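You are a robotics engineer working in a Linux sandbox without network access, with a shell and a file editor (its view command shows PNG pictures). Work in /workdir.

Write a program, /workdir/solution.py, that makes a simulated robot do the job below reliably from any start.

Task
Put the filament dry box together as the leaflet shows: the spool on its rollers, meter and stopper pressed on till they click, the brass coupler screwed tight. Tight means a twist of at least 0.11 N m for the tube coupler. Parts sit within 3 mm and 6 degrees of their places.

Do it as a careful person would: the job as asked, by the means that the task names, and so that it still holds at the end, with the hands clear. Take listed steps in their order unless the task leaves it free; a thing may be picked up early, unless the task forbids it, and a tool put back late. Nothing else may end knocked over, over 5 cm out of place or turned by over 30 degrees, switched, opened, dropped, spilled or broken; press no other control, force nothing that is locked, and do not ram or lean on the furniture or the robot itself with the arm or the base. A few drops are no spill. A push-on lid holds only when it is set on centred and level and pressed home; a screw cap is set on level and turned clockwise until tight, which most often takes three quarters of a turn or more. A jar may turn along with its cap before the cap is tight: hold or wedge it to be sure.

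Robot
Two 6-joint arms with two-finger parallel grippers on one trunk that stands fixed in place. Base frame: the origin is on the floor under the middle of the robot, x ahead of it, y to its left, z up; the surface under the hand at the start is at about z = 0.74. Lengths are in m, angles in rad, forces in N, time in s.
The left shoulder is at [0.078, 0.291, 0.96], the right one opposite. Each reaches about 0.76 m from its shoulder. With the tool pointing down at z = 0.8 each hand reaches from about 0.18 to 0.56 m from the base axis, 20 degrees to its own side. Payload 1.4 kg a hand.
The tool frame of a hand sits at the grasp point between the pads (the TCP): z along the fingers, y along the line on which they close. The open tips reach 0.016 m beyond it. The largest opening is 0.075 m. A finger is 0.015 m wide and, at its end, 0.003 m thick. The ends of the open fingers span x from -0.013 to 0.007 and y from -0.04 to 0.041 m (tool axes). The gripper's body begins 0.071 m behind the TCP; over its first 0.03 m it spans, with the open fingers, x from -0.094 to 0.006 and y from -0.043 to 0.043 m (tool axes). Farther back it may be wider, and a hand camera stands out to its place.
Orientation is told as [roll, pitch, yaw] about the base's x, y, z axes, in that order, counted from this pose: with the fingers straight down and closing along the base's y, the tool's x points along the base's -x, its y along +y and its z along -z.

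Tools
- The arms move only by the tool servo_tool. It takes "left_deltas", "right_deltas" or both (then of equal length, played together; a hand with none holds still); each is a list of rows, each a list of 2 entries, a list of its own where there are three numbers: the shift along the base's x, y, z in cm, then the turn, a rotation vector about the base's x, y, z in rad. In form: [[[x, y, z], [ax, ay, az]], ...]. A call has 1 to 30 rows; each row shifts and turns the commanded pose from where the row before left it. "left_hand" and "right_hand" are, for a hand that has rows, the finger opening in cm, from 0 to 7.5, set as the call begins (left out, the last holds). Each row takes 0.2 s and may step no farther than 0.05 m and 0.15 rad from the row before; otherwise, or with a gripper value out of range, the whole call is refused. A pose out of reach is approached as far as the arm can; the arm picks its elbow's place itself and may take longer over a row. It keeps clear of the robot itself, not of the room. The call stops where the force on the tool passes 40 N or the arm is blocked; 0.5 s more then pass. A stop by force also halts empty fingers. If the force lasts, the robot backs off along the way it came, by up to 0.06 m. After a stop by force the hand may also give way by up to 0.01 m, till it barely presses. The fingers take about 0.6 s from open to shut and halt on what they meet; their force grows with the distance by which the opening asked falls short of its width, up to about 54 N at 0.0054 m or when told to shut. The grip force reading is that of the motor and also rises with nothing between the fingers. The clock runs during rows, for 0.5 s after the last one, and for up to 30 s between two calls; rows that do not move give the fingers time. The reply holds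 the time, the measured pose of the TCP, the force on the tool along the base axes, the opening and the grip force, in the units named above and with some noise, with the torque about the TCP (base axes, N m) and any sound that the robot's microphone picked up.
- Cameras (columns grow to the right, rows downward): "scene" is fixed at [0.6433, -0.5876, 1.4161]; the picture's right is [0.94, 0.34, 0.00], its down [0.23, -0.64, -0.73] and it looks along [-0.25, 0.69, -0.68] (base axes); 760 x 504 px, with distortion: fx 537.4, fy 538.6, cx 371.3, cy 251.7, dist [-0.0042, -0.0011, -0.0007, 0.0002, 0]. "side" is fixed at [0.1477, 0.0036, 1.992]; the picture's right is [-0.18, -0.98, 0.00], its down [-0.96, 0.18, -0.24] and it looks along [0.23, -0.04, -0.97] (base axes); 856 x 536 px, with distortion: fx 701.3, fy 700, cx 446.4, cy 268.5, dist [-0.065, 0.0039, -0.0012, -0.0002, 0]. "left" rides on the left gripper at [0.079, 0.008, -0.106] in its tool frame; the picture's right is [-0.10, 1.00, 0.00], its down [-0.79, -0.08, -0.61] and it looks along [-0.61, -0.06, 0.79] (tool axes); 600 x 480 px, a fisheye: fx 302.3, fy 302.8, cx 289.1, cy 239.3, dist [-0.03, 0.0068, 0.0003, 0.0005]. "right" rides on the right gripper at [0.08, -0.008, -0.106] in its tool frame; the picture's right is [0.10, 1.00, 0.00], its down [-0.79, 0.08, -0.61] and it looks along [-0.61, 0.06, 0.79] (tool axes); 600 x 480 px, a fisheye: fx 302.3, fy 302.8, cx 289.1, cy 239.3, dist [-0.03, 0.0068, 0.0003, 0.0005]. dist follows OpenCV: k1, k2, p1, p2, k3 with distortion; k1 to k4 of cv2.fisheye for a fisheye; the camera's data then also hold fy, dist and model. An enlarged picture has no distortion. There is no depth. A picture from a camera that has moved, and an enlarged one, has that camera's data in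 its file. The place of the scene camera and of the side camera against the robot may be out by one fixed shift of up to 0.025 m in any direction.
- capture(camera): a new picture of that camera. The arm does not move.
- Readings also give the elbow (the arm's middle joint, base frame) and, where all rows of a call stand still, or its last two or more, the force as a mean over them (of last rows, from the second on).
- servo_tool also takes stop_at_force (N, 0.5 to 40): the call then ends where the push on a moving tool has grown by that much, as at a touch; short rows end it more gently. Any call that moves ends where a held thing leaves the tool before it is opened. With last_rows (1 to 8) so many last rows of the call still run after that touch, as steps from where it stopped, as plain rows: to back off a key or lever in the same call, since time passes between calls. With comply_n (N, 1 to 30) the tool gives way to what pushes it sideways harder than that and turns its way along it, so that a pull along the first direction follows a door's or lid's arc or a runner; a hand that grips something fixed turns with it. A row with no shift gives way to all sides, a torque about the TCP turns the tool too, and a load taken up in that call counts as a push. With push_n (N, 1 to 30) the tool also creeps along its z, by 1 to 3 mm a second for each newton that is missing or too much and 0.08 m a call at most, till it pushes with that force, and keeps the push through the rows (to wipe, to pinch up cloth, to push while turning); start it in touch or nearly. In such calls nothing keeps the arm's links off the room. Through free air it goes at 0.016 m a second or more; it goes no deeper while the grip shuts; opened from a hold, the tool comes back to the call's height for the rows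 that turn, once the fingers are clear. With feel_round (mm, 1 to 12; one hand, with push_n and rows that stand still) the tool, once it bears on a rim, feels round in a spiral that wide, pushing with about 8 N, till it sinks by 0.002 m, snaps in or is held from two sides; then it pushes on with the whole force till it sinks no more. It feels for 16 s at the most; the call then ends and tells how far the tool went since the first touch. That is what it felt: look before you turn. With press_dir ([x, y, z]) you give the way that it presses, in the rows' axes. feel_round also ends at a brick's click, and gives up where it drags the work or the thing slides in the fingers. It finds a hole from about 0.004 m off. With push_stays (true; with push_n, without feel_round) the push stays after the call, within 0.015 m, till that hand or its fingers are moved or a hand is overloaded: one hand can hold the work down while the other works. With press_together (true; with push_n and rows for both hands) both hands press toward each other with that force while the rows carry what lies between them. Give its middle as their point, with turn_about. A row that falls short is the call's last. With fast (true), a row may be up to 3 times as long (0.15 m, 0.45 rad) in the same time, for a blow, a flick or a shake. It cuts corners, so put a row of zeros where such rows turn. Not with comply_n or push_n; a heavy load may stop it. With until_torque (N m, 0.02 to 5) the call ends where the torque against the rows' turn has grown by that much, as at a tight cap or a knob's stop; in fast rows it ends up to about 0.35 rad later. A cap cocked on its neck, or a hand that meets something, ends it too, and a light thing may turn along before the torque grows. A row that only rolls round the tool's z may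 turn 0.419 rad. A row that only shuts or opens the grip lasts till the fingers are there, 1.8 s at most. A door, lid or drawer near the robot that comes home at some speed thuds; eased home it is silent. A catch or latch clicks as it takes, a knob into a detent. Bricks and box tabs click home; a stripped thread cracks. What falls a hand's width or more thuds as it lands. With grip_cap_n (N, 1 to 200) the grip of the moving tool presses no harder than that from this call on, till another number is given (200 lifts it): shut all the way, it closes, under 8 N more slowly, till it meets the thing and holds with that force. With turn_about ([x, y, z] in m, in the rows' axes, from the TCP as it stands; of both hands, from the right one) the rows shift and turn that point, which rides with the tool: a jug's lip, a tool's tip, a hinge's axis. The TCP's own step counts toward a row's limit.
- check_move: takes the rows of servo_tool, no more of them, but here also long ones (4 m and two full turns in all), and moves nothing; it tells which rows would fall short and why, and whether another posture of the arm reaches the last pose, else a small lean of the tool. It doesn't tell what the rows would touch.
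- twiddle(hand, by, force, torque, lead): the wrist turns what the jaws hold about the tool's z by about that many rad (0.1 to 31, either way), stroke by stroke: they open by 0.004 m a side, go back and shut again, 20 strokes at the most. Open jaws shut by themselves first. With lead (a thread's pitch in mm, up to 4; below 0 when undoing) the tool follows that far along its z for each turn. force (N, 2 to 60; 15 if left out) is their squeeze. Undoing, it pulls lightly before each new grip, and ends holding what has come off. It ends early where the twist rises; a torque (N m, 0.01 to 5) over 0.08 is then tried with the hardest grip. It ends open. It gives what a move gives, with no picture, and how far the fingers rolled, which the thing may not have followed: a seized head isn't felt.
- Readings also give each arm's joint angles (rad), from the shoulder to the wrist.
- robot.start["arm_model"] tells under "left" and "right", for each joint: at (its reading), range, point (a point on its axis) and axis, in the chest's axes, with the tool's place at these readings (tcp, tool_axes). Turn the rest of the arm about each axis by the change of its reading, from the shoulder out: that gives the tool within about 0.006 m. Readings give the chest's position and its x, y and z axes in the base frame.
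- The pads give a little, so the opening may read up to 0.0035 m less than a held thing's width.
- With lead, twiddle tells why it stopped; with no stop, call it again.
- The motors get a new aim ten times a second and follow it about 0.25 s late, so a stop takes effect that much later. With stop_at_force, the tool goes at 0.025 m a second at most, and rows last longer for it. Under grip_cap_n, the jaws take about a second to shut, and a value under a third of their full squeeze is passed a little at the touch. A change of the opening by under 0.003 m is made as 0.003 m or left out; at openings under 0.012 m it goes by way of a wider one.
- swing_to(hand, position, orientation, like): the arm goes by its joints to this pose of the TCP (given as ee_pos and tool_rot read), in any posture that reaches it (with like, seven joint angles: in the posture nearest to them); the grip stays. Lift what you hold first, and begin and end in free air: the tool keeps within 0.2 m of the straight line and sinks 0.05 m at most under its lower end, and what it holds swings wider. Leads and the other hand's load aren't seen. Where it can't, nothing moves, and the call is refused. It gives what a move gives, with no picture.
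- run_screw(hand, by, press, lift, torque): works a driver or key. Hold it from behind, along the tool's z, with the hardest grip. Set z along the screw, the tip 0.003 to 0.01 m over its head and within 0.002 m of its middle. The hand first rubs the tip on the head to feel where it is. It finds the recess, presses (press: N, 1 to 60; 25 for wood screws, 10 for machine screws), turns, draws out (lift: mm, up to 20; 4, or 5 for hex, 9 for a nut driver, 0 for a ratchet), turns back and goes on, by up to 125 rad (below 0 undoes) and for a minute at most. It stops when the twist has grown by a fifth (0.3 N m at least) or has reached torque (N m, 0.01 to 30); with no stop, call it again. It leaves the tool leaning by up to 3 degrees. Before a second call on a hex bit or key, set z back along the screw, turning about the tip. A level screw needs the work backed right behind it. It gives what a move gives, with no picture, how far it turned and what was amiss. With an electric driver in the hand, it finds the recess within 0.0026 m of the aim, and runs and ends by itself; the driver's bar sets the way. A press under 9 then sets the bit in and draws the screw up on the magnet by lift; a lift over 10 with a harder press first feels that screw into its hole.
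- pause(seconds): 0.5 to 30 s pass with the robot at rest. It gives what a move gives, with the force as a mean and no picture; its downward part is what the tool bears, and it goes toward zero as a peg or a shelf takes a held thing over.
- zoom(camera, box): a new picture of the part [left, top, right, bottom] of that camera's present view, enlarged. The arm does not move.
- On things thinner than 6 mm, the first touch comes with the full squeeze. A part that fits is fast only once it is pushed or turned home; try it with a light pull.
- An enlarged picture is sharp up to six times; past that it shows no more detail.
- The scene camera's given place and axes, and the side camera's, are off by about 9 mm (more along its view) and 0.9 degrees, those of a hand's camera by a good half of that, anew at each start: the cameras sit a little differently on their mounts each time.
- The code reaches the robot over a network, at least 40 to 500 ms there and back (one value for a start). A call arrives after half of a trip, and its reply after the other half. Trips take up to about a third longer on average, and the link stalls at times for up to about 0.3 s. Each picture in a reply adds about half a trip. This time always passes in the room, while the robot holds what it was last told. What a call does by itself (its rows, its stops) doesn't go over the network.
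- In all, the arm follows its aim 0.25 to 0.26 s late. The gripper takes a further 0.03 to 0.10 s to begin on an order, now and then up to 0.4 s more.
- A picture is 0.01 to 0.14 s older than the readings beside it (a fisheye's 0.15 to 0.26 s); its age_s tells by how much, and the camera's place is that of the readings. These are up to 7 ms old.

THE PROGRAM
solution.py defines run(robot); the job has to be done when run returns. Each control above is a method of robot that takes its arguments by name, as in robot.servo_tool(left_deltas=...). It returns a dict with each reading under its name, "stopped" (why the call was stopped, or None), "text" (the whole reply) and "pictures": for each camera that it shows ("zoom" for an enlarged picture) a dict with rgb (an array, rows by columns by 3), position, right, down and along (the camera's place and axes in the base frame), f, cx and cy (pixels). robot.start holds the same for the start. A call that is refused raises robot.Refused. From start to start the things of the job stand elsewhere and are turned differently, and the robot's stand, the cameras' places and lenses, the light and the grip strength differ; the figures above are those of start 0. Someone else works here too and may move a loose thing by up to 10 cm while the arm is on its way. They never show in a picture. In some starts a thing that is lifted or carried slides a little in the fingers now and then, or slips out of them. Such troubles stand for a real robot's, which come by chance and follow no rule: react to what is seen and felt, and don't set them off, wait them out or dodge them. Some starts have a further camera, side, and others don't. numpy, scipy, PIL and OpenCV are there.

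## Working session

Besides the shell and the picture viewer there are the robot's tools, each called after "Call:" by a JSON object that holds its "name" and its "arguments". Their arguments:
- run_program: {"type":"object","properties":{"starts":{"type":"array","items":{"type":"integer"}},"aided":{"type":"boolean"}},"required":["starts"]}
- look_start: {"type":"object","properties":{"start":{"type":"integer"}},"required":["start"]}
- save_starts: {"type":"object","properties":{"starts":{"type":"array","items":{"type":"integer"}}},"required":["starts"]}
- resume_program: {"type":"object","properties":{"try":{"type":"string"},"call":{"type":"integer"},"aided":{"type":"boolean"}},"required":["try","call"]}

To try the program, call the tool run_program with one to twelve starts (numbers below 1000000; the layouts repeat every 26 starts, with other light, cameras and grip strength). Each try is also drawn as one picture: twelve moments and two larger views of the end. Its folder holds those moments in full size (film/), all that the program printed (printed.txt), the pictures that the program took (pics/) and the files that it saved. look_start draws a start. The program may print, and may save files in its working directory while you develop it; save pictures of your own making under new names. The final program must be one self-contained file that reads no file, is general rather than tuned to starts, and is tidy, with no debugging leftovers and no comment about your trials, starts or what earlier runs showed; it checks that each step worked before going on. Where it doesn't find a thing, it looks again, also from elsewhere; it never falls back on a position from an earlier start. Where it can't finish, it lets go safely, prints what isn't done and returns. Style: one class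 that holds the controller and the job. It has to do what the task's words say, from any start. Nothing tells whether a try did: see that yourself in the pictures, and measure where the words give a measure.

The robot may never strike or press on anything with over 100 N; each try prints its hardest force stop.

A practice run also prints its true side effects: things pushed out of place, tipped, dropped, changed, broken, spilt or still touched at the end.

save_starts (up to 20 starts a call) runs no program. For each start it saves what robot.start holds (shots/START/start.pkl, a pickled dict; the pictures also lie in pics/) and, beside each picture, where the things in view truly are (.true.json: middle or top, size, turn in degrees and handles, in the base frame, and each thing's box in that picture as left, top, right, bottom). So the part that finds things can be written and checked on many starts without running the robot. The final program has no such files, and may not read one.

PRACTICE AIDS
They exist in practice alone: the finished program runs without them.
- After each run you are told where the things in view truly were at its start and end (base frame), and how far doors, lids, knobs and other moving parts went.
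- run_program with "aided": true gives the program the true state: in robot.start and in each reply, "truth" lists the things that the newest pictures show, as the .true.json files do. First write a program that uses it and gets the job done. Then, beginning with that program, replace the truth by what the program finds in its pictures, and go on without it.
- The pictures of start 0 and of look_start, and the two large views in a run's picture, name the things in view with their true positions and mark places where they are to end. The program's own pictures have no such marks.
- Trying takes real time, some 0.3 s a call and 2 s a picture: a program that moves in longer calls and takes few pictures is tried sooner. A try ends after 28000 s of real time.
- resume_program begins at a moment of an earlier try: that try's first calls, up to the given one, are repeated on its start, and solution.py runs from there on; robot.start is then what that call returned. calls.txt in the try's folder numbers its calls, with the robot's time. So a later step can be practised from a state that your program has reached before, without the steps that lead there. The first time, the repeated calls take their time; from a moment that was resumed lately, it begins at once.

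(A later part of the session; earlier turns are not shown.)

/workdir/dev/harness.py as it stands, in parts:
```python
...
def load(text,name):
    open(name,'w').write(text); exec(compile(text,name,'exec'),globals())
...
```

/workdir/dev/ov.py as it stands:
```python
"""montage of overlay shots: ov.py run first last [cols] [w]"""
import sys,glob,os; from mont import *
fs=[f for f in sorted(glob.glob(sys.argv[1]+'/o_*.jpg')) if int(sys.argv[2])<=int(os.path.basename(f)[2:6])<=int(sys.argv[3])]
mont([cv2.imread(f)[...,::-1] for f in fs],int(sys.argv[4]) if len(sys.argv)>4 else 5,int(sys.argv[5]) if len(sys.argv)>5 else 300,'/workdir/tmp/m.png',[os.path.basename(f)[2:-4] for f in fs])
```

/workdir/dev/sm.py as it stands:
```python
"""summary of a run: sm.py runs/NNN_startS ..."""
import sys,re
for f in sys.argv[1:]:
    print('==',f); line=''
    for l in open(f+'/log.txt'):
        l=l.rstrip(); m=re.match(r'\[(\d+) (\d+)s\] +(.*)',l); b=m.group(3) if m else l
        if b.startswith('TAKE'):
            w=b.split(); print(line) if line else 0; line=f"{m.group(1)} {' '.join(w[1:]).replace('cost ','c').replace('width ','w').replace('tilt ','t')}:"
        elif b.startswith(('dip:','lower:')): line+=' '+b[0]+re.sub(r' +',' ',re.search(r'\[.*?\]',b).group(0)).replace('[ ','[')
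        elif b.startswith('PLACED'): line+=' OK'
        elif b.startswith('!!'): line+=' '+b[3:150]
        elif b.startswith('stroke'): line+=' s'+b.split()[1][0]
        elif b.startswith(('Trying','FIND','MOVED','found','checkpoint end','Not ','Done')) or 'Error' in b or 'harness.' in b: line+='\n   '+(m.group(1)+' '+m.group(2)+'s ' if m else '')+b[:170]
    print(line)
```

View /workdir/tmp/m.png

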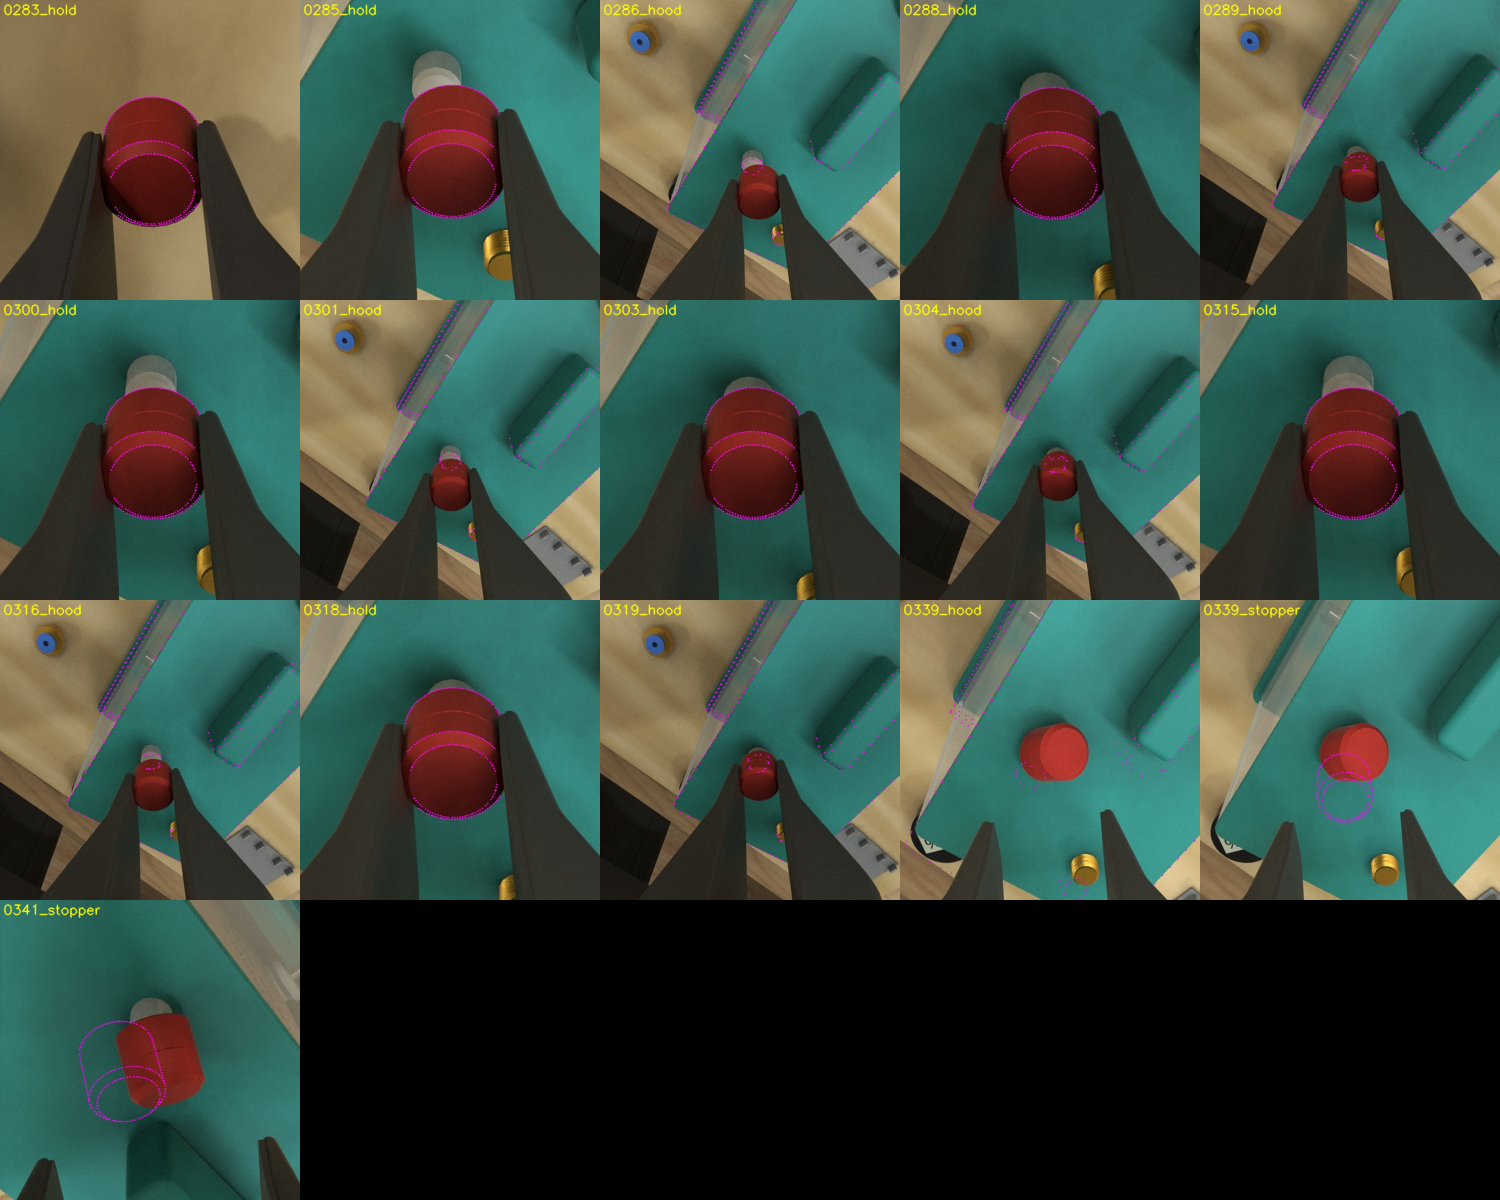

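```bash
cd /workdir; ls runs/022_start5/pics | head -3; ls runs/022_start5 | head -5; python3 - <<'E'
import cv2,numpy as np
ims=[cv2.imread(f'runs/022_start5/{n}') for n in('o_0286_hood.jpg','o_0289_hood.jpg','o_0301_hood.jpg','o_0393_hood.jpg')]
print([i.shape for i in ims])
ims=[cv2.resize(i[200:500,150:450],None,fx=2.4,fy=2.4,interpolation=cv2.INTER_CUBIC) for i in ims]
cv2.imwrite('tmp/m.png',np.vstack([np.hstack(ims[:2]),np.hstack(ims[2:])]))
E
```

```text
000_left.json
000_left.png
000_right.json
calls.txt
film
film.png
loaded.py
log.txt
[(600, 600, 3), (600, 600, 3), (600, 600, 3), (600, 600, 3)]
```

View /workdir/tmp/m.png

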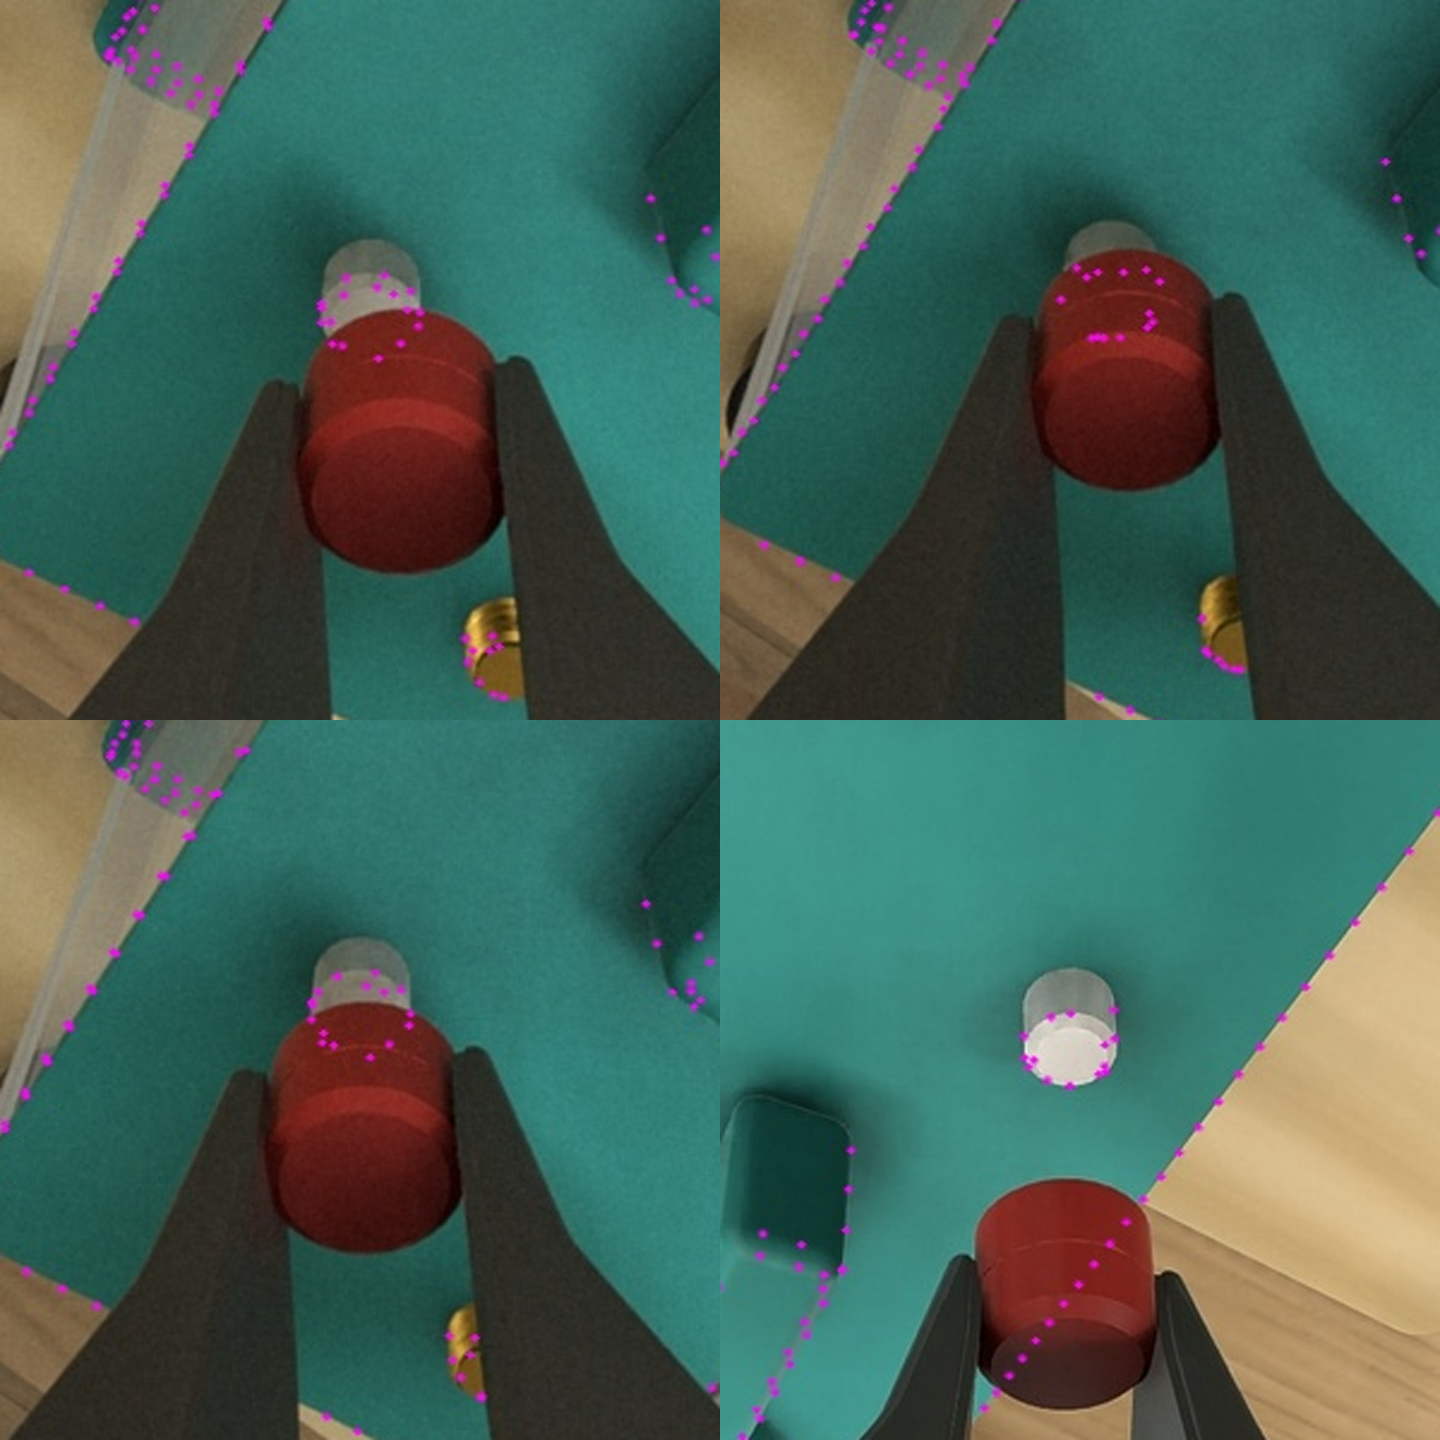

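```bash
cd /workdir; python3 - <<'E'
import pickle
d=pickle.load(open('runs/022_start5/tape.pkl','rb'))
for i in (283,285,288,295,296,298,303,310,311,313,324,325,327,330,334,335,339,357,359,398,399,401,407,411):
    n,k,r=d['log'][i-1]
    T={t['name']:t for t in r.get('truth',[])}
    f=lambda n:(T[n]['centre'],T[n]['yaw'],T[n]['tilt']) if n in T else None
    print(i,n,f('outlet stopper'),f('clear hood'))
print([ (t['name'],t['size']) for t in d['start']['truth']])
E
python3 - <<'E'
import cv2,numpy as np
ims=[cv2.imread(f'/workdir/runs/022_start5/{n}') for n in('o_0285_hold.jpg','o_0395_hold.jpg')]
ims=[cv2.resize(i[100:500,120:480],None,fx=2,fy=2,interpolation=cv2.INTER_CUBIC) for i in ims]
cv2.imwrite('/workdir/tmp/m.png',np.hstack(ims))
E
```

```text
283 zoom ([0.286, 0.261, 0.786], -129.0, 1) ([0.458, 0.035, 0.837], -167.0, 0)
285 zoom ([0.415, 0.049, 0.937], 164.0, 1) ([0.458, 0.035, 0.837], -167.0, 0)
288 zoom ([0.411, 0.047, 0.922], 164.0, 1) ([0.458, 0.035, 0.837], -167.0, 0)
295 servo_tool ([0.412, 0.046, 0.914], 164.0, 2) ([0.458, 0.035, 0.837], -167.0, 0)
296 servo_tool ([0.411, 0.047, 0.913], 164.0, 2) ([0.458, 0.035, 0.837], -167.0, 0)
298 servo_tool ([0.411, 0.047, 0.913], 164.0, 1) ([0.458, 0.035, 0.837], -167.0, 0)
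303 zoom ([0.411, 0.047, 0.919], 164.0, 1) ([0.458, 0.035, 0.837], -167.0, 0)
310 servo_tool ([0.411, 0.047, 0.915], 163.0, 2) ([0.458, 0.035, 0.837], -167.0, 0)
311 servo_tool ([0.411, 0.046, 0.913], 163.0, 2) ([0.458, 0.035, 0.837], -167.0, 0)
313 servo_tool ([0.411, 0.047, 0.913], 164.0, 1) ([0.458, 0.035, 0.837], -167.0, 0)
324 servo_tool ([0.411, 0.046, 0.915], 164.0, 2) ([0.458, 0.035, 0.837], -167.0, 0)
325 servo_tool ([0.411, 0.046, 0.913], 164.0, 2) ([0.458, 0.035, 0.837], -167.0, 0)
327 servo_tool ([0.411, 0.046, 0.913], 164.0, 1) ([0.458, 0.035, 0.837], -167.0, 0)
330 servo_tool ([0.411, 0.046, 0.913], 164.0, 1) ([0.458, 0.035, 0.837], -167.0, 0)
334 servo_tool ([0.412, 0.047, 0.913], 163.0, 0) ([0.458, 0.035, 0.837], -167.0, 0)
335 servo_tool ([0.412, 0.047, 0.913], 163.0, 0) ([0.458, 0.035, 0.837], -167.0, 0)
339 zoom ([0.413, 0.046, 0.908], 158.0, 38) ([0.458, 0.035, 0.837], -167.0, 0)
357 servo_tool ([0.411, 0.045, 0.912], 120.0, 16) ([0.458, 0.035, 0.837], -167.0, 0)
359 servo_tool ([0.411, 0.043, 0.911], 120.0, 15) ([0.458, 0.035, 0.837], -167.0, 0)
398 servo_tool ([0.41, 0.047, 0.915], -164.0, 1) ([0.459, 0.035, 0.837], -168.0, 0)
399 servo_tool ([0.409, 0.047, 0.912], -164.0, 1) ([0.459, 0.035, 0.837], -168.0, 0)
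401 servo_tool ([0.41, 0.047, 0.906], -163.0, 1) ([0.459, 0.035, 0.837], -168.0, 0)
407 servo_tool ([0.41, 0.047, 0.905], -163.0, 1) ([0.46, 0.035, 0.837], -168.0, 0)
411 zoom ([0.41, 0.047, 0.905], -163.0, 0) ([0.46, 0.035, 0.837], -168.0, 0)
[('roller base', [0.204, 0.096, 0.029]), ('spool roller', [0.021, 0.073, 0.021]), ('desiccant cartridge', [0.022, 0.05, 0.058]), ('spool roller', [0.021, 0.073, 0.021]), ('desiccant cartridge', [0.022, 0.05, 0.058]), ('sample spool', [0.12, 0.044, 0.12]), ('clear hood', [0.198, 0.088, 0.167]), ('humidity meter', [0.041, 0.041, 0.016]), ('outlet stopper', [0.017, 0.017, 0.016]), ('tube coupler', [0.022, 0.022, 0.018]), ('roller rest', [0.096, 0.068, 0.012]), ('dry box kit board', [0.57, 0.3, 0.006]), ('spool cradle', [0.088, 0.06, 0.015]), ('folded blue t-shirt', [0.189, 0.229, 0.021]), ('folded blue t-shirt', [0.189, 0.229, 0.021])]
```

View /workdir/tmp/m.png

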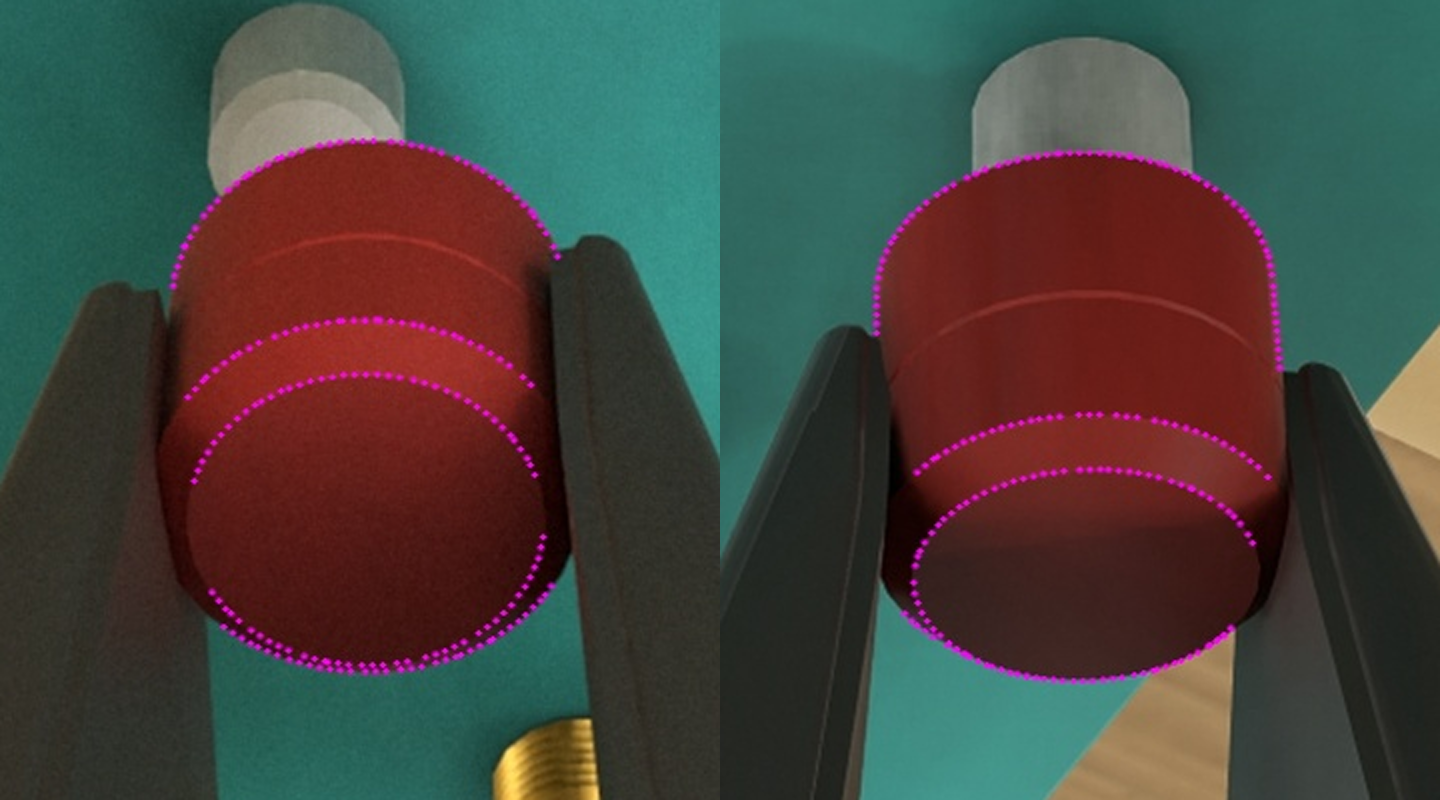

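```bash
cd /workdir; python3 dev/sm.py runs/020_start22 runs/022_start12 runs/022_start5 | grep -v MOVED | cut -c1-330; grep -n "stroke\|!!" runs/022_start12/log.txt | cut -c1-220 | head -40
```

```text
== runs/020_start22
40 roller 1 right c0.30 w16 t5 to base: d[-1.1 -0.5 15.6] l[0.5 -0.7 -0.3] OK
68 roller 2 right c0.92 w16 t22 to base: d[1. 0.7 15.3] l[1.3 0.1 5.6]
98 roller 2 right c0.80 w16 t34 to base: d[-0.2 0.4 16.5] l[1. -0.2 -0.2] OK
130 cartridge 1 right c0.17 w50 t1 to base: d[-0.5 -0.7 14.6] l[-0.2 0.5 0.2] OK
159 cartridge 2 right c0.06 w22 t10 to base: d[-1.2 -1.6 15.3] l[0.7 0.3 1.2] OK
188 spool right c0.00 w44 t2 to base: d[-0.1 0.2 2.1] l[0.6 0.6 0.6] OK
216 hood right c1.38 w14 t25 to base: d[-0.5 -0.5 17.1] l[0.8 -0.4 -1.8] OK
252 stopper right c0.73 w17 t9 to hood: d[-0.5 -0.7 6.2] l[0.7 -0.3 0.6] ['heard: snap'] OK
288 meter right c0.44 w41 t2 to hood: d[-0.3 0.2 2.3] l[0.2 -0.2 0.9]
319 meter right c0.44 w41 t1 to hood: d[0.5 -0.2 4.3] l[0.8 0.3 2.6]
349 meter right c0.44 w41 t1 to hood: d[-0. -0. 3.6] l[0.8 0.4 0.2] ['heard: snap'] OK
377 coupler right c1.58 w22 t29 to hood: d[-0.3 -0.3 10.9] l[0.7 0.3 3. ] OK
   526 828s checkpoint end
== runs/022_start12
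40 roller 1 right c0.22 w16 t7 to base: d[-1.7 -0.6 14.1] l[0.6 0.4 -0.5] OK
71 roller 2 right c0.00 w16 t1 to base: d[-2. -1.3 15.2] l[-0.6 -0.7 -0.9] OK
100 cartridge 1 right c0.00 w22 t1 to base: d[-0.2 0.5 14.5] l[-0.4 -0.1 1.5] OK
125 cartridge 2 right c0.48 w22 t19 to base: d[-0.6 -0.9 13.2] l[-0.1 -0.1 1. ] OK
151 spool right c0.00 w44 t2 to base: d[-0.3 -0.5 1. ] l[-0.2 0.6 0.7] OK
179 hood right c0.73 w44 t31 to base: d[0.6 0.2 19.1] l[0.3 0.1 -1.4] OK
221 stopper right c0.37 w17 t0 to hood: d[0.1 -0.2 5.2] l[0.3 -0.3 -0.1] ['heard: snap'] OK
255 meter right c0.81 w41 t27 to hood: d[1.2 0.2 4.1] l[1.8 0.4 1.5] ['heard: snap'] OK
288 coupler right c0.46 w22 t3 to hood: d[0.2 1. 11.3] l[2. -0.4 7.2] d[1.1 -0.6 4.4] l[1.3 -1.2 4.7] sF sF sF sF sF sF sF sF sF sF sF sF sF sF sF sF sF sF ['stopped in row 21 (right hand): the held thing left the tool.']
   Trying again: the coupler slipped out of the fingers.
   424 977s FIND coupler [ 431.4 -205.8  904.1]
   432 993s found [ 429.9 -219.2  905.1] z-axis [0.03, -0.04, 1.0] [([0.433, -0.218, 0.906], 0)]
432 coupler right c0.36 w22 t7 to hood:
   Trying again: the hood is not where it was.
   Trying again: the coupler slipped out of the fingers.
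   463 1065s FIND hood [ 383.5 -143.4  756.2]
   482 1116s found [456.4 -63.9 827.6] z-axis [-0.14, -0.04, 0.99] [([0.411, -0.092, 0.871], 38)]
   482 1116s FIND coupler [350.  -30.1 946.2]
   Trying again: the coupler was not found.
   harness.Trouble: the coupler could not be fitted
   527 1263s checkpoint end
== runs/022_start5
47 roller 1 right c0.68 w16 t6 to base: d[-0.6 -0.1 14.2] l[0.1 1. 5.2] OK
72 roller 2 left c2.70 w16 t11 to base:
   Trying again: the left arm doesn't reach there.
80 roller 2 left c2.59 w16 t18 to base: d[-2.2 1.1 11.9] l[1.5 -1.5 8.4] d[0.8 -1. 18. ] l[-0.9 1.2 3.6] OK
118 cartridge 1 right c0.11 w22 t1 to base: d[0. -0.6 15.5] l[-0.6 0.7 2.9] OK
148 cartridge 2 right c2.93 w22 t19 to board: l[0.1 0. 0.9]
166 cartridge 2 left c0.66 w50 t20 to base: d[-1.7 -0.1 14.7] l[4. 0.7 -0.8] OK
200 spool right c0.18 w44 t3 to base: d[-0.3 0.3 3.8] l[-0.3 0.5 -1.1] OK
230 hood left c0.74 w44 t35 to base: d[-1. -0.2 20.7] l[-1.2 -0.5 1.9] OK
272 stopper left c0.30 w17 t0 to hood: d[-0.1 -0. 7.4] l[-0.1 0.3 6.5] d[-0.7 0. 6.6] l[-0.3 0.1 6. ] d[-0.3 -0.5 6.4] l[0. -0.3 5.7]
339 stopper left c0.34 w17 t9 to hood: d[0.2 0.3 5.4] l[0.1 -1.5 3.9]
371 stopper left c0.57 w17 t10 to hood:
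   Trying again: the left arm doesn't reach there.
376 stopper right c1.19 w17 t10 to hood: d[-0.6 0.4 7. ] l[-0.1 0.4 0.7] ['heard: snap']
   harness.Trouble: the stopper could not be fitted
   411 734s checkpoint end
137:[250 519s]   !! ['heard: snap']
159:[283 586s]   !! ['heard: snap']
185:[328 673s]   stroke False [   2.6    0.3   -0.3   -7.8    4.4 -861.4] F [-4.6 -1.8 -1.1] T [-10.  60.  60.] [(-149.0, 0.909), (-63.0, 0.837)]
187:[333 689s]   stroke False [    3.6     2.     -0.8   -11.3     5.2 -1037.6] F [-4.3 -1.7  0.1] T [-20. 110.  60.] [(152.0, 0.909), (-63.0, 0.837)]
189:[338 706s]   stroke False [    3.5     1.5    -0.8    -3.2     7.6 -1044.6] F [-4.3 -1.2 -0. ] T [-40.  30.  60.] [(93.0, 0.909), (-63.0, 0.837)]
191:[343 722s]   stroke False [    4.3     1.5    -0.5    -2.2     7.9 -1044.6] F [-4.4 -1.5  0. ] T [-20.  80. 110.] [(33.0, 0.909), (-62.0, 0.838)]
193:[348 738s]   stroke False [    4.4     1.8    -1.     -7.8     8.3 -1043.9] F [-4.9 -1.8 -0.1] T [10. 40. 90.] [(-27.0, 0.908), (-63.0, 0.837)]
195:[353 756s]   stroke False [    5.      1.4    -0.8    -0.5     9.6 -1043.8] F [-3.8 -1.2  0.1] T [-20.  60.  50.] [(-87.0, 0.908), (-63.0, 0.837)]
197:[358 772s]   stroke False [    4.      1.3    -0.6     3.7    14.1 -1045.1] F [-4.9 -0.9  0.3] T [-10. -40.  70.] [(-146.0, 0.908), (-63.0, 0.837)]
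199:[363 788s]   stroke False [    4.      1.5    -1.     -3.9     9.8 -1036.9] F [-4.6 -1.7  0.1] T [-30.  40. 110.] [(154.0, 0.908), (-63.0, 0.837)]
201:[368 805s]   stroke False [    4.      1.5    -0.4    -5.5    11.2 -1045. ] F [-3.5 -1.1  0.1] T [-60.  30.  60.] [(94.0, 0.908), (-63.0, 0.837)]
203:[373 821s]   stroke False [    3.7     1.7    -0.9    -5.      5.8 -1044.5] F [-4.5 -1.5  0.1] T [ 0. 50. 90.] [(34.0, 0.908), (-63.0, 0.838)]
205:[378 838s]   stroke False [    4.1     1.4    -0.5     1.5    13.4 -1045.1] F [-3.8 -1.2  0. ] T [-60.  70.  50.] [(-26.0, 0.907), (-63.0, 0.837)]
207:[383 854s]   stroke False [    4.7     1.6    -0.6    -5.     13.7 -1041.3] F [-4.9 -1.3  0.1] T [20. 80. 90.] [(-86.0, 0.907), (-63.0, 0.837)]
209:[388 870s]   stroke False [    4.      1.8    -1.     -3.2     7.4 -1048.6] F [-4.7 -1.7 -0.3] T [-10.  40.  70.] [(-146.0, 0.907), (-63.0, 0.837)]
211:[393 887s]   stroke False [    4.2     1.5    -0.8    -0.9    10.4 -1046.8] F [-4.1 -1.6 -0.3] T [-20.  70.  80.] [(154.0, 0.907), (-63.0, 0.838)]
213:[400 907s]   stroke False [    3.5     1.4    -0.4    -4.8    12.3 -1048.2] F [-4.3 -1.3 -0.2] T [-30.  60.  80.] [(94.0, 0.907), (-63.0, 0.838)]
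215:[406 924s]   stroke False [    4.      1.5    -1.     -4.5    12.7 -1034.2] F [-4.5 -1.4 -0. ] T [-30. 100.  60.] [(35.0, 0.906), (-63.0, 0.837)]
217:[411 940s]   stroke False [    3.9     1.5    -0.6    -4.2     7.1 -1048.6] F [-4.6 -1.3 -0.1] T [30. 90. 70.] [(-26.0, 0.906), (-63.0, 0.838)]
219:[416 956s]   stroke False [    4.      1.9    -1.     -4.1     9.7 -1034.9] F [-4.3 -1.3 -0.2] T [-10.  20. 210.] [(-85.0, 0.906), (-63.0, 0.837)]
221:[421 972s]   !! ['stopped in row 21 (right hand): the held thing left the tool.']
282:[463 1065s]   !! ['stopped in row 15 (right hand): the held thing left the tool.']
```

```bash
cd /workdir; python3 - <<'E'
import pickle
d=pickle.load(open('runs/022_start12/tape.pkl','rb'))
for i in range(410,425):
    n,k,r=d['log'][i-1]
    T={t['name']:t for t in r.get('truth',[])}
    f=lambda n:(T[n]['centre'],T[n]['yaw'],T[n]['tilt']) if n in T else None
    print(i,n,len(k.get('right_deltas',[])),{a:b for a,b in k.items() if 'delt' not in a},r.get('right_opening'),r.get('right_finger_force'),r.get('right_wrist_torque'),r.get('right_tool_rot'),f('tube coupler'),f('clear hood'))
print(d['log'][420][2]['text'])
E
grep -n "grip\b\|finger_force" runs/022_start12/calls.txt | head -3; tail -30 runs/022_start12/printed.txt | cut -c1-300
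```

```text
410 servo_tool 1 {'right_hand': 0, 'grip_cap_n': 20} 0.0205 15.6 [-0.06, 0.03, -0.01] [-0.035, 0.112, 2.374] ([0.433, -0.214, 0.906], 35.0, 0) ([0.384, -0.153, 0.837], -63.0, 0)
411 servo_tool 27 {'until_torque': 0.16} 0.0205 16.2 [0.03, 0.09, 0.07] [0.012, 0.113, 1.323] ([0.433, -0.214, 0.906], -26.0, 0) ([0.384, -0.153, 0.838], -63.0, 0)
412 servo_tool 2 {} 0.0205 15.9 [0.01, 0.07, -0.03] [0.009, 0.111, 1.326] ([0.433, -0.214, 0.906], -26.0, 0) ([0.384, -0.153, 0.838], -63.0, 0)
413 servo_tool 1 {'right_hand': 2.8899999999999997} 0.0285 0.0 [0.02, -0.01, 0.01] [0.011, 0.113, 1.326] ([0.433, -0.214, 0.906], -26.0, 0) ([0.384, -0.153, 0.837], -63.0, 0)
414 servo_tool 15 {} 0.0285 0.0 [-0.04, 0.03, -0.06] [-0.031, 0.117, 2.366] ([0.433, -0.214, 0.906], -26.0, 0) ([0.384, -0.154, 0.837], -63.0, 0)
415 servo_tool 1 {'right_hand': 0, 'grip_cap_n': 20} 0.0205 16.3 [-0.02, 0.04, -0.04] [-0.037, 0.115, 2.372] ([0.432, -0.214, 0.906], -26.0, 0) ([0.384, -0.154, 0.837], -63.0, 0)
416 servo_tool 27 {'until_torque': 0.16} 0.0205 16.2 [-0.01, 0.02, 0.21] [0.012, 0.115, 1.335] ([0.432, -0.214, 0.906], -85.0, 0) ([0.384, -0.154, 0.837], -63.0, 0)
417 servo_tool 2 {} 0.0205 16.1 [-0.02, 0.04, 0.04] [0.01, 0.115, 1.339] ([0.432, -0.214, 0.906], -85.0, 0) ([0.384, -0.154, 0.837], -63.0, 0)
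418 servo_tool 1 {'right_hand': 2.8899999999999997} 0.0285 0.1 [-0.02, -0.01, -0.02] [0.01, 0.115, 1.339] ([0.432, -0.214, 0.906], -85.0, 0) ([0.384, -0.154, 0.837], -63.0, 0)
419 servo_tool 15 {} 0.0285 0.0 [-0.04, 0.02, -0.04] [-0.035, 0.117, 2.368] ([0.432, -0.214, 0.906], -85.0, 0) ([0.384, -0.154, 0.837], -63.0, 0)
420 servo_tool 1 {'right_hand': 0, 'grip_cap_n': 20} 0.0205 15.8 [-0.03, 0.04, -0.09] [-0.036, 0.113, 2.372] ([0.433, -0.214, 0.906], -85.0, 0) ([0.384, -0.154, 0.837], -63.0, 0)
421 servo_tool 27 {'until_torque': 0.16} 0.0 0.0 [-0.01, 0.0, 0.0] [-0.003, 0.077, 1.522] ([0.433, -0.218, 0.906], -94.0, 0) ([0.385, -0.157, 0.837], -64.0, 0)
422 servo_tool 2 {} 0.0 0.0 [0.03, -0.01, -0.04] [-0.003, 0.077, 1.522] ([0.433, -0.218, 0.906], -94.0, 0) ([0.385, -0.157, 0.837], -64.0, 0)
423 servo_tool 1 {'right_hand': 1.0} 0.0099 0.1 [0.02, -0.04, -0.01] [-0.003, 0.077, 1.522] ([0.433, -0.218, 0.906], -94.0, 0) ([0.385, -0.157, 0.837], -64.0, 0)
424 servo_tool 8 {} 0.0099 0.0 [0.02, -0.03, 0.05] [-0.002, 0.075, 1.531] ([0.433, -0.218, 0.906], -94.0, 0) ([0.385, -0.157, 0.837], -64.0, 0)
t: 971.6
left_ee_pos: [0.2435, 0.5036, 0.9888]
left_tool_rot: [0.049, -0.026, 0.756]
left_ft_force: [0.1, 0.7, 0.2]
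left_wrist_torque: [0.01, 0.0, 0.0]
left_opening: 0.0749
left_finger_force: 0.1
left_joint angles: [-0.801, 0.148, 0.0, 1.627, 1.339, 1.62, -0.045]
left_elbow: [0.1008, 0.342, 1.2211]
right_ee_pos: [0.4315, -0.2016, 0.9136]
right_tool_rot: [-0.003, 0.077, 1.522]
right_ft_force: [-1.0, -0.3, 0.1]
right_wrist_torque: [-0.01, 0.0, 0.0]
right_opening: 0.0
right_finger_force: 0.0
right_joint angles: [0.393, 0.546, 0.0, 1.407, 1.22, 1.641, -1.127]
right_elbow: [0.2049, -0.24, 1.1858]
right joints allow a turn about the tool's z of: [3.316, -0.873]
chest position: [0.0001, 0.0001, 0.9599]
chest axes: [[1.0, 0.0, 0.0], [0.0, 1.0, 0.0], [0.0, 0.0, 1.0]]
stopped in row 21 (right hand): the held thing left the tool; the commanded pose is now the measured one
```

```bash
cd /workdir; awk '/TAKE coupler/{f=1} f' runs/022_start12/log.txt | grep -v MOVED | cut -c1-170 | head -28; python3 - <<'E'
import pickle
d=pickle.load(open('runs/022_start12/tape.pkl','rb'))
for i in (300,304,306,307,308,309,310,311,312,314,316,318,320,322,324,326,327,328):
    n,k,r=d['log'][i-1]
    T={t['name']:t for t in r.get('truth',[])}
    f=lambda n:(T[n]['centre'],T[n]['yaw'],T[n]['tilt']) if n in T else None
    print(i,n,f('tube coupler'),f('clear hood'),f('roller base'))
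E
python3 dev/ov.py runs/022_start12 296 326 4 375
```

```text
[288 592s] TAKE coupler right cost 0.46 width 22 tilt 3 to hood
[291 602s]   refit coupler sup 0.54 seen 0.69 moved [ -0.5  -0.5   1.6   4.7 -56.2 -13.7]
[292 604s]   settle [0.4 0.2 1.3] -> [ 0.4  0.2  1.3  1.5 -7.1 -7.2] 0 steps
[294 607s]   refit coupler sup 0.43 seen 0.63 moved [ 0.   0.  -1.2 -3.5 -2.2  3.2]
[296 611s]   settle [ 0.2 -0.6 -1.9] -> [-0.4 -0.7  0.6 -0.6  5.2  2.1] 2 steps
[299 616s]   hold open 20.9 sup 0.51 seen 0.54 moved [  1.2  -0.   -1.6  -7.4 -89.6  -0.3]
[302 627s]   hold open 20.9 sup 0.53 seen 0.54 moved [ 0.1 -0.1 -0.2 -3.  -4.4  1.3]
[303 627s]   refit hood sup 0.46 seen 0.19 moved [ 0.9 -1.4 -0.6  1.   1.7 -2.3]
[305 630s]   hold open 20.9 sup 0.54 seen 0.54 moved [ 0.1 -0.  -0.1 -1.1  1.6  3.3]
[306 630s]   refit hood sup 0.47 seen 0.16 moved [ 0.2  0.  -0.1 -0.8 -0.7  0.4]
[312 641s]   settle [ 4.5  2.2 -1.5] -> [  0.2  -1.1  -1.4 -17.    5.2  -3.2] 6 steps
[313 643s]   dip: off [ 0.2  1.  11.3] rim 8.0
[316 648s]   lower: off [ 2.  -0.4  7.2] F [-3.7 -0.8  0.7] 3 steps
[318 650s]   hold open 20.5 sup 0.50 seen 0.58 moved [ -0.3   0.1   2.2  -8.3 -51.6  -2.4]
[319 650s]   refit hood sup 0.29 seen 0.21 moved [-0.4 -4.   2.1 18.  19.8  9.4]
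[321 655s]   hold open 20.5 sup 0.48 seen 0.58 moved [ 0.  -0.   0.  -0.1  1.2 -2.6]
[322 655s]   refit hood sup 0.20 seen 0.20 moved [ -9.   -8.5  -0.3 -19.3  -4.5  -6.7]
[325 663s]   settle [ 4.5 -1.  -3. ] -> [-0.3  0.2  0.4  9.6  1.7 -0.7] 3 steps
[326 665s]   dip: off [ 1.1 -0.6  4.4] rim 8.0
[327 667s]   lower: off [ 1.3 -1.2  4.7] F [3.1 2.4 2. ] 1 steps
[328 673s]   stroke False [   2.6    0.3   -0.3   -7.8    4.4 -861.4] F [-4.6 -1.8 -1.1] T [-10.  60.  60.] [(-149.0, 0.909), (-63.0, 0.837)]
[331 680s]   settle [-0.1  1.1 -0.1] -> [-0.1  1.1 -0.1 -0.4 -0.1  1.6] 0 steps
[333 689s]   stroke False [    3.6     2.     -0.8   -11.3     5.2 -1037.6] F [-4.3 -1.7  0.1] T [-20. 110.  60.] [(152.0, 0.909), (-63.0, 0.837)]
[336 696s]   settle [-0.5 -0.4  0.1] -> [-0.5 -0.4  0.1  3.2 -0.5  0.9] 0 steps
[338 706s]   stroke False [    3.5     1.5    -0.8    -3.2     7.6 -1044.6] F [-4.3 -1.2 -0. ] T [-40.  30.  60.] [(93.0, 0.909), (-63.0, 0.837)]
[341 712s]   settle [ 0.1 -0.6  0.3] -> [ 0.1 -0.6  0.3  0.4 -3.4  0.9] 0 steps
[343 722s]   stroke False [    4.3     1.5    -0.5    -2.2     7.9 -1044.6] F [-4.4 -1.5  0. ] T [-20.  80. 110.] [(33.0, 0.909), (-62.0, 0.838)]
[346 729s]   settle [-0.3 -0.6 -0.8] -> [-0.3 -0.6 -0.8 -1.8  1.4  0.3] 0 steps
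300 servo_tool ([0.409, -0.209, 0.955], -89.0, 7) ([0.384, -0.153, 0.837], -63.0, 0) ([0.384, -0.154, 0.76], -63.0, 0)
304 servo_tool ([0.428, -0.214, 0.914], -86.0, 7) ([0.384, -0.153, 0.837], -63.0, 0) ([0.384, -0.154, 0.76], -63.0, 0)
306 zoom ([0.428, -0.214, 0.914], -86.0, 7) ([0.384, -0.153, 0.837], -63.0, 0) ([0.384, -0.154, 0.76], -63.0, 0)
307 servo_tool ([0.431, -0.212, 0.913], -86.0, 7) ([0.384, -0.153, 0.837], -63.0, 0) ([0.384, -0.154, 0.76], -63.0, 0)
308 servo_tool ([0.431, -0.212, 0.913], -87.0, 7) ([0.384, -0.153, 0.837], -63.0, 0) ([0.384, -0.154, 0.76], -63.0, 0)
309 servo_tool ([0.431, -0.212, 0.913], -87.0, 7) ([0.384, -0.153, 0.837], -63.0, 0) ([0.384, -0.154, 0.76], -63.0, 0)
310 servo_tool ([0.432, -0.211, 0.913], -87.0, 6) ([0.384, -0.153, 0.837], -63.0, 0) ([0.384, -0.154, 0.76], -63.0, 0)
311 servo_tool ([0.432, -0.209, 0.914], -86.0, 6) ([0.384, -0.153, 0.837], -63.0, 0) ([0.384, -0.154, 0.76], -63.0, 0)
312 servo_tool ([0.43, -0.21, 0.914], -86.0, 6) ([0.384, -0.153, 0.837], -63.0, 0) ([0.384, -0.154, 0.76], -63.0, 0)
314 servo_tool ([0.432, -0.212, 0.91], -89.0, 14) ([0.384, -0.153, 0.837], -63.0, 0) ([0.384, -0.154, 0.76], -63.0, 0)
316 servo_tool ([0.432, -0.212, 0.91], -89.0, 13) ([0.384, -0.153, 0.837], -63.0, 0) ([0.384, -0.154, 0.76], -63.0, 0)
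318 zoom ([0.431, -0.209, 0.928], -105.0, 2) ([0.383, -0.153, 0.837], -62.0, 0) ([0.384, -0.154, 0.76], -63.0, 0)
320 servo_tool ([0.429, -0.211, 0.918], -105.0, 2) ([0.383, -0.153, 0.837], -62.0, 0) ([0.384, -0.154, 0.76], -63.0, 0)
322 zoom ([0.428, -0.211, 0.918], -105.0, 2) ([0.383, -0.153, 0.837], -62.0, 0) ([0.384, -0.154, 0.76], -63.0, 0)
324 servo_tool ([0.431, -0.211, 0.915], -105.0, 2) ([0.383, -0.153, 0.837], -62.0, 0) ([0.384, -0.154, 0.76], -63.0, 0)
326 servo_tool ([0.432, -0.213, 0.909], -100.0, 0) ([0.383, -0.153, 0.837], -63.0, 0) ([0.384, -0.154, 0.76], -63.0, 0)
327 servo_tool ([0.432, -0.213, 0.909], -100.0, 0) ([0.383, -0.153, 0.837], -63.0, 0) ([0.384, -0.154, 0.76], -63.0, 0)
328 servo_tool ([0.432, -0.213, 0.909], -149.0, 0) ([0.383, -0.153, 0.837], -63.0, 0) ([0.384, -0.154, 0.76], -63.0, 0)
```

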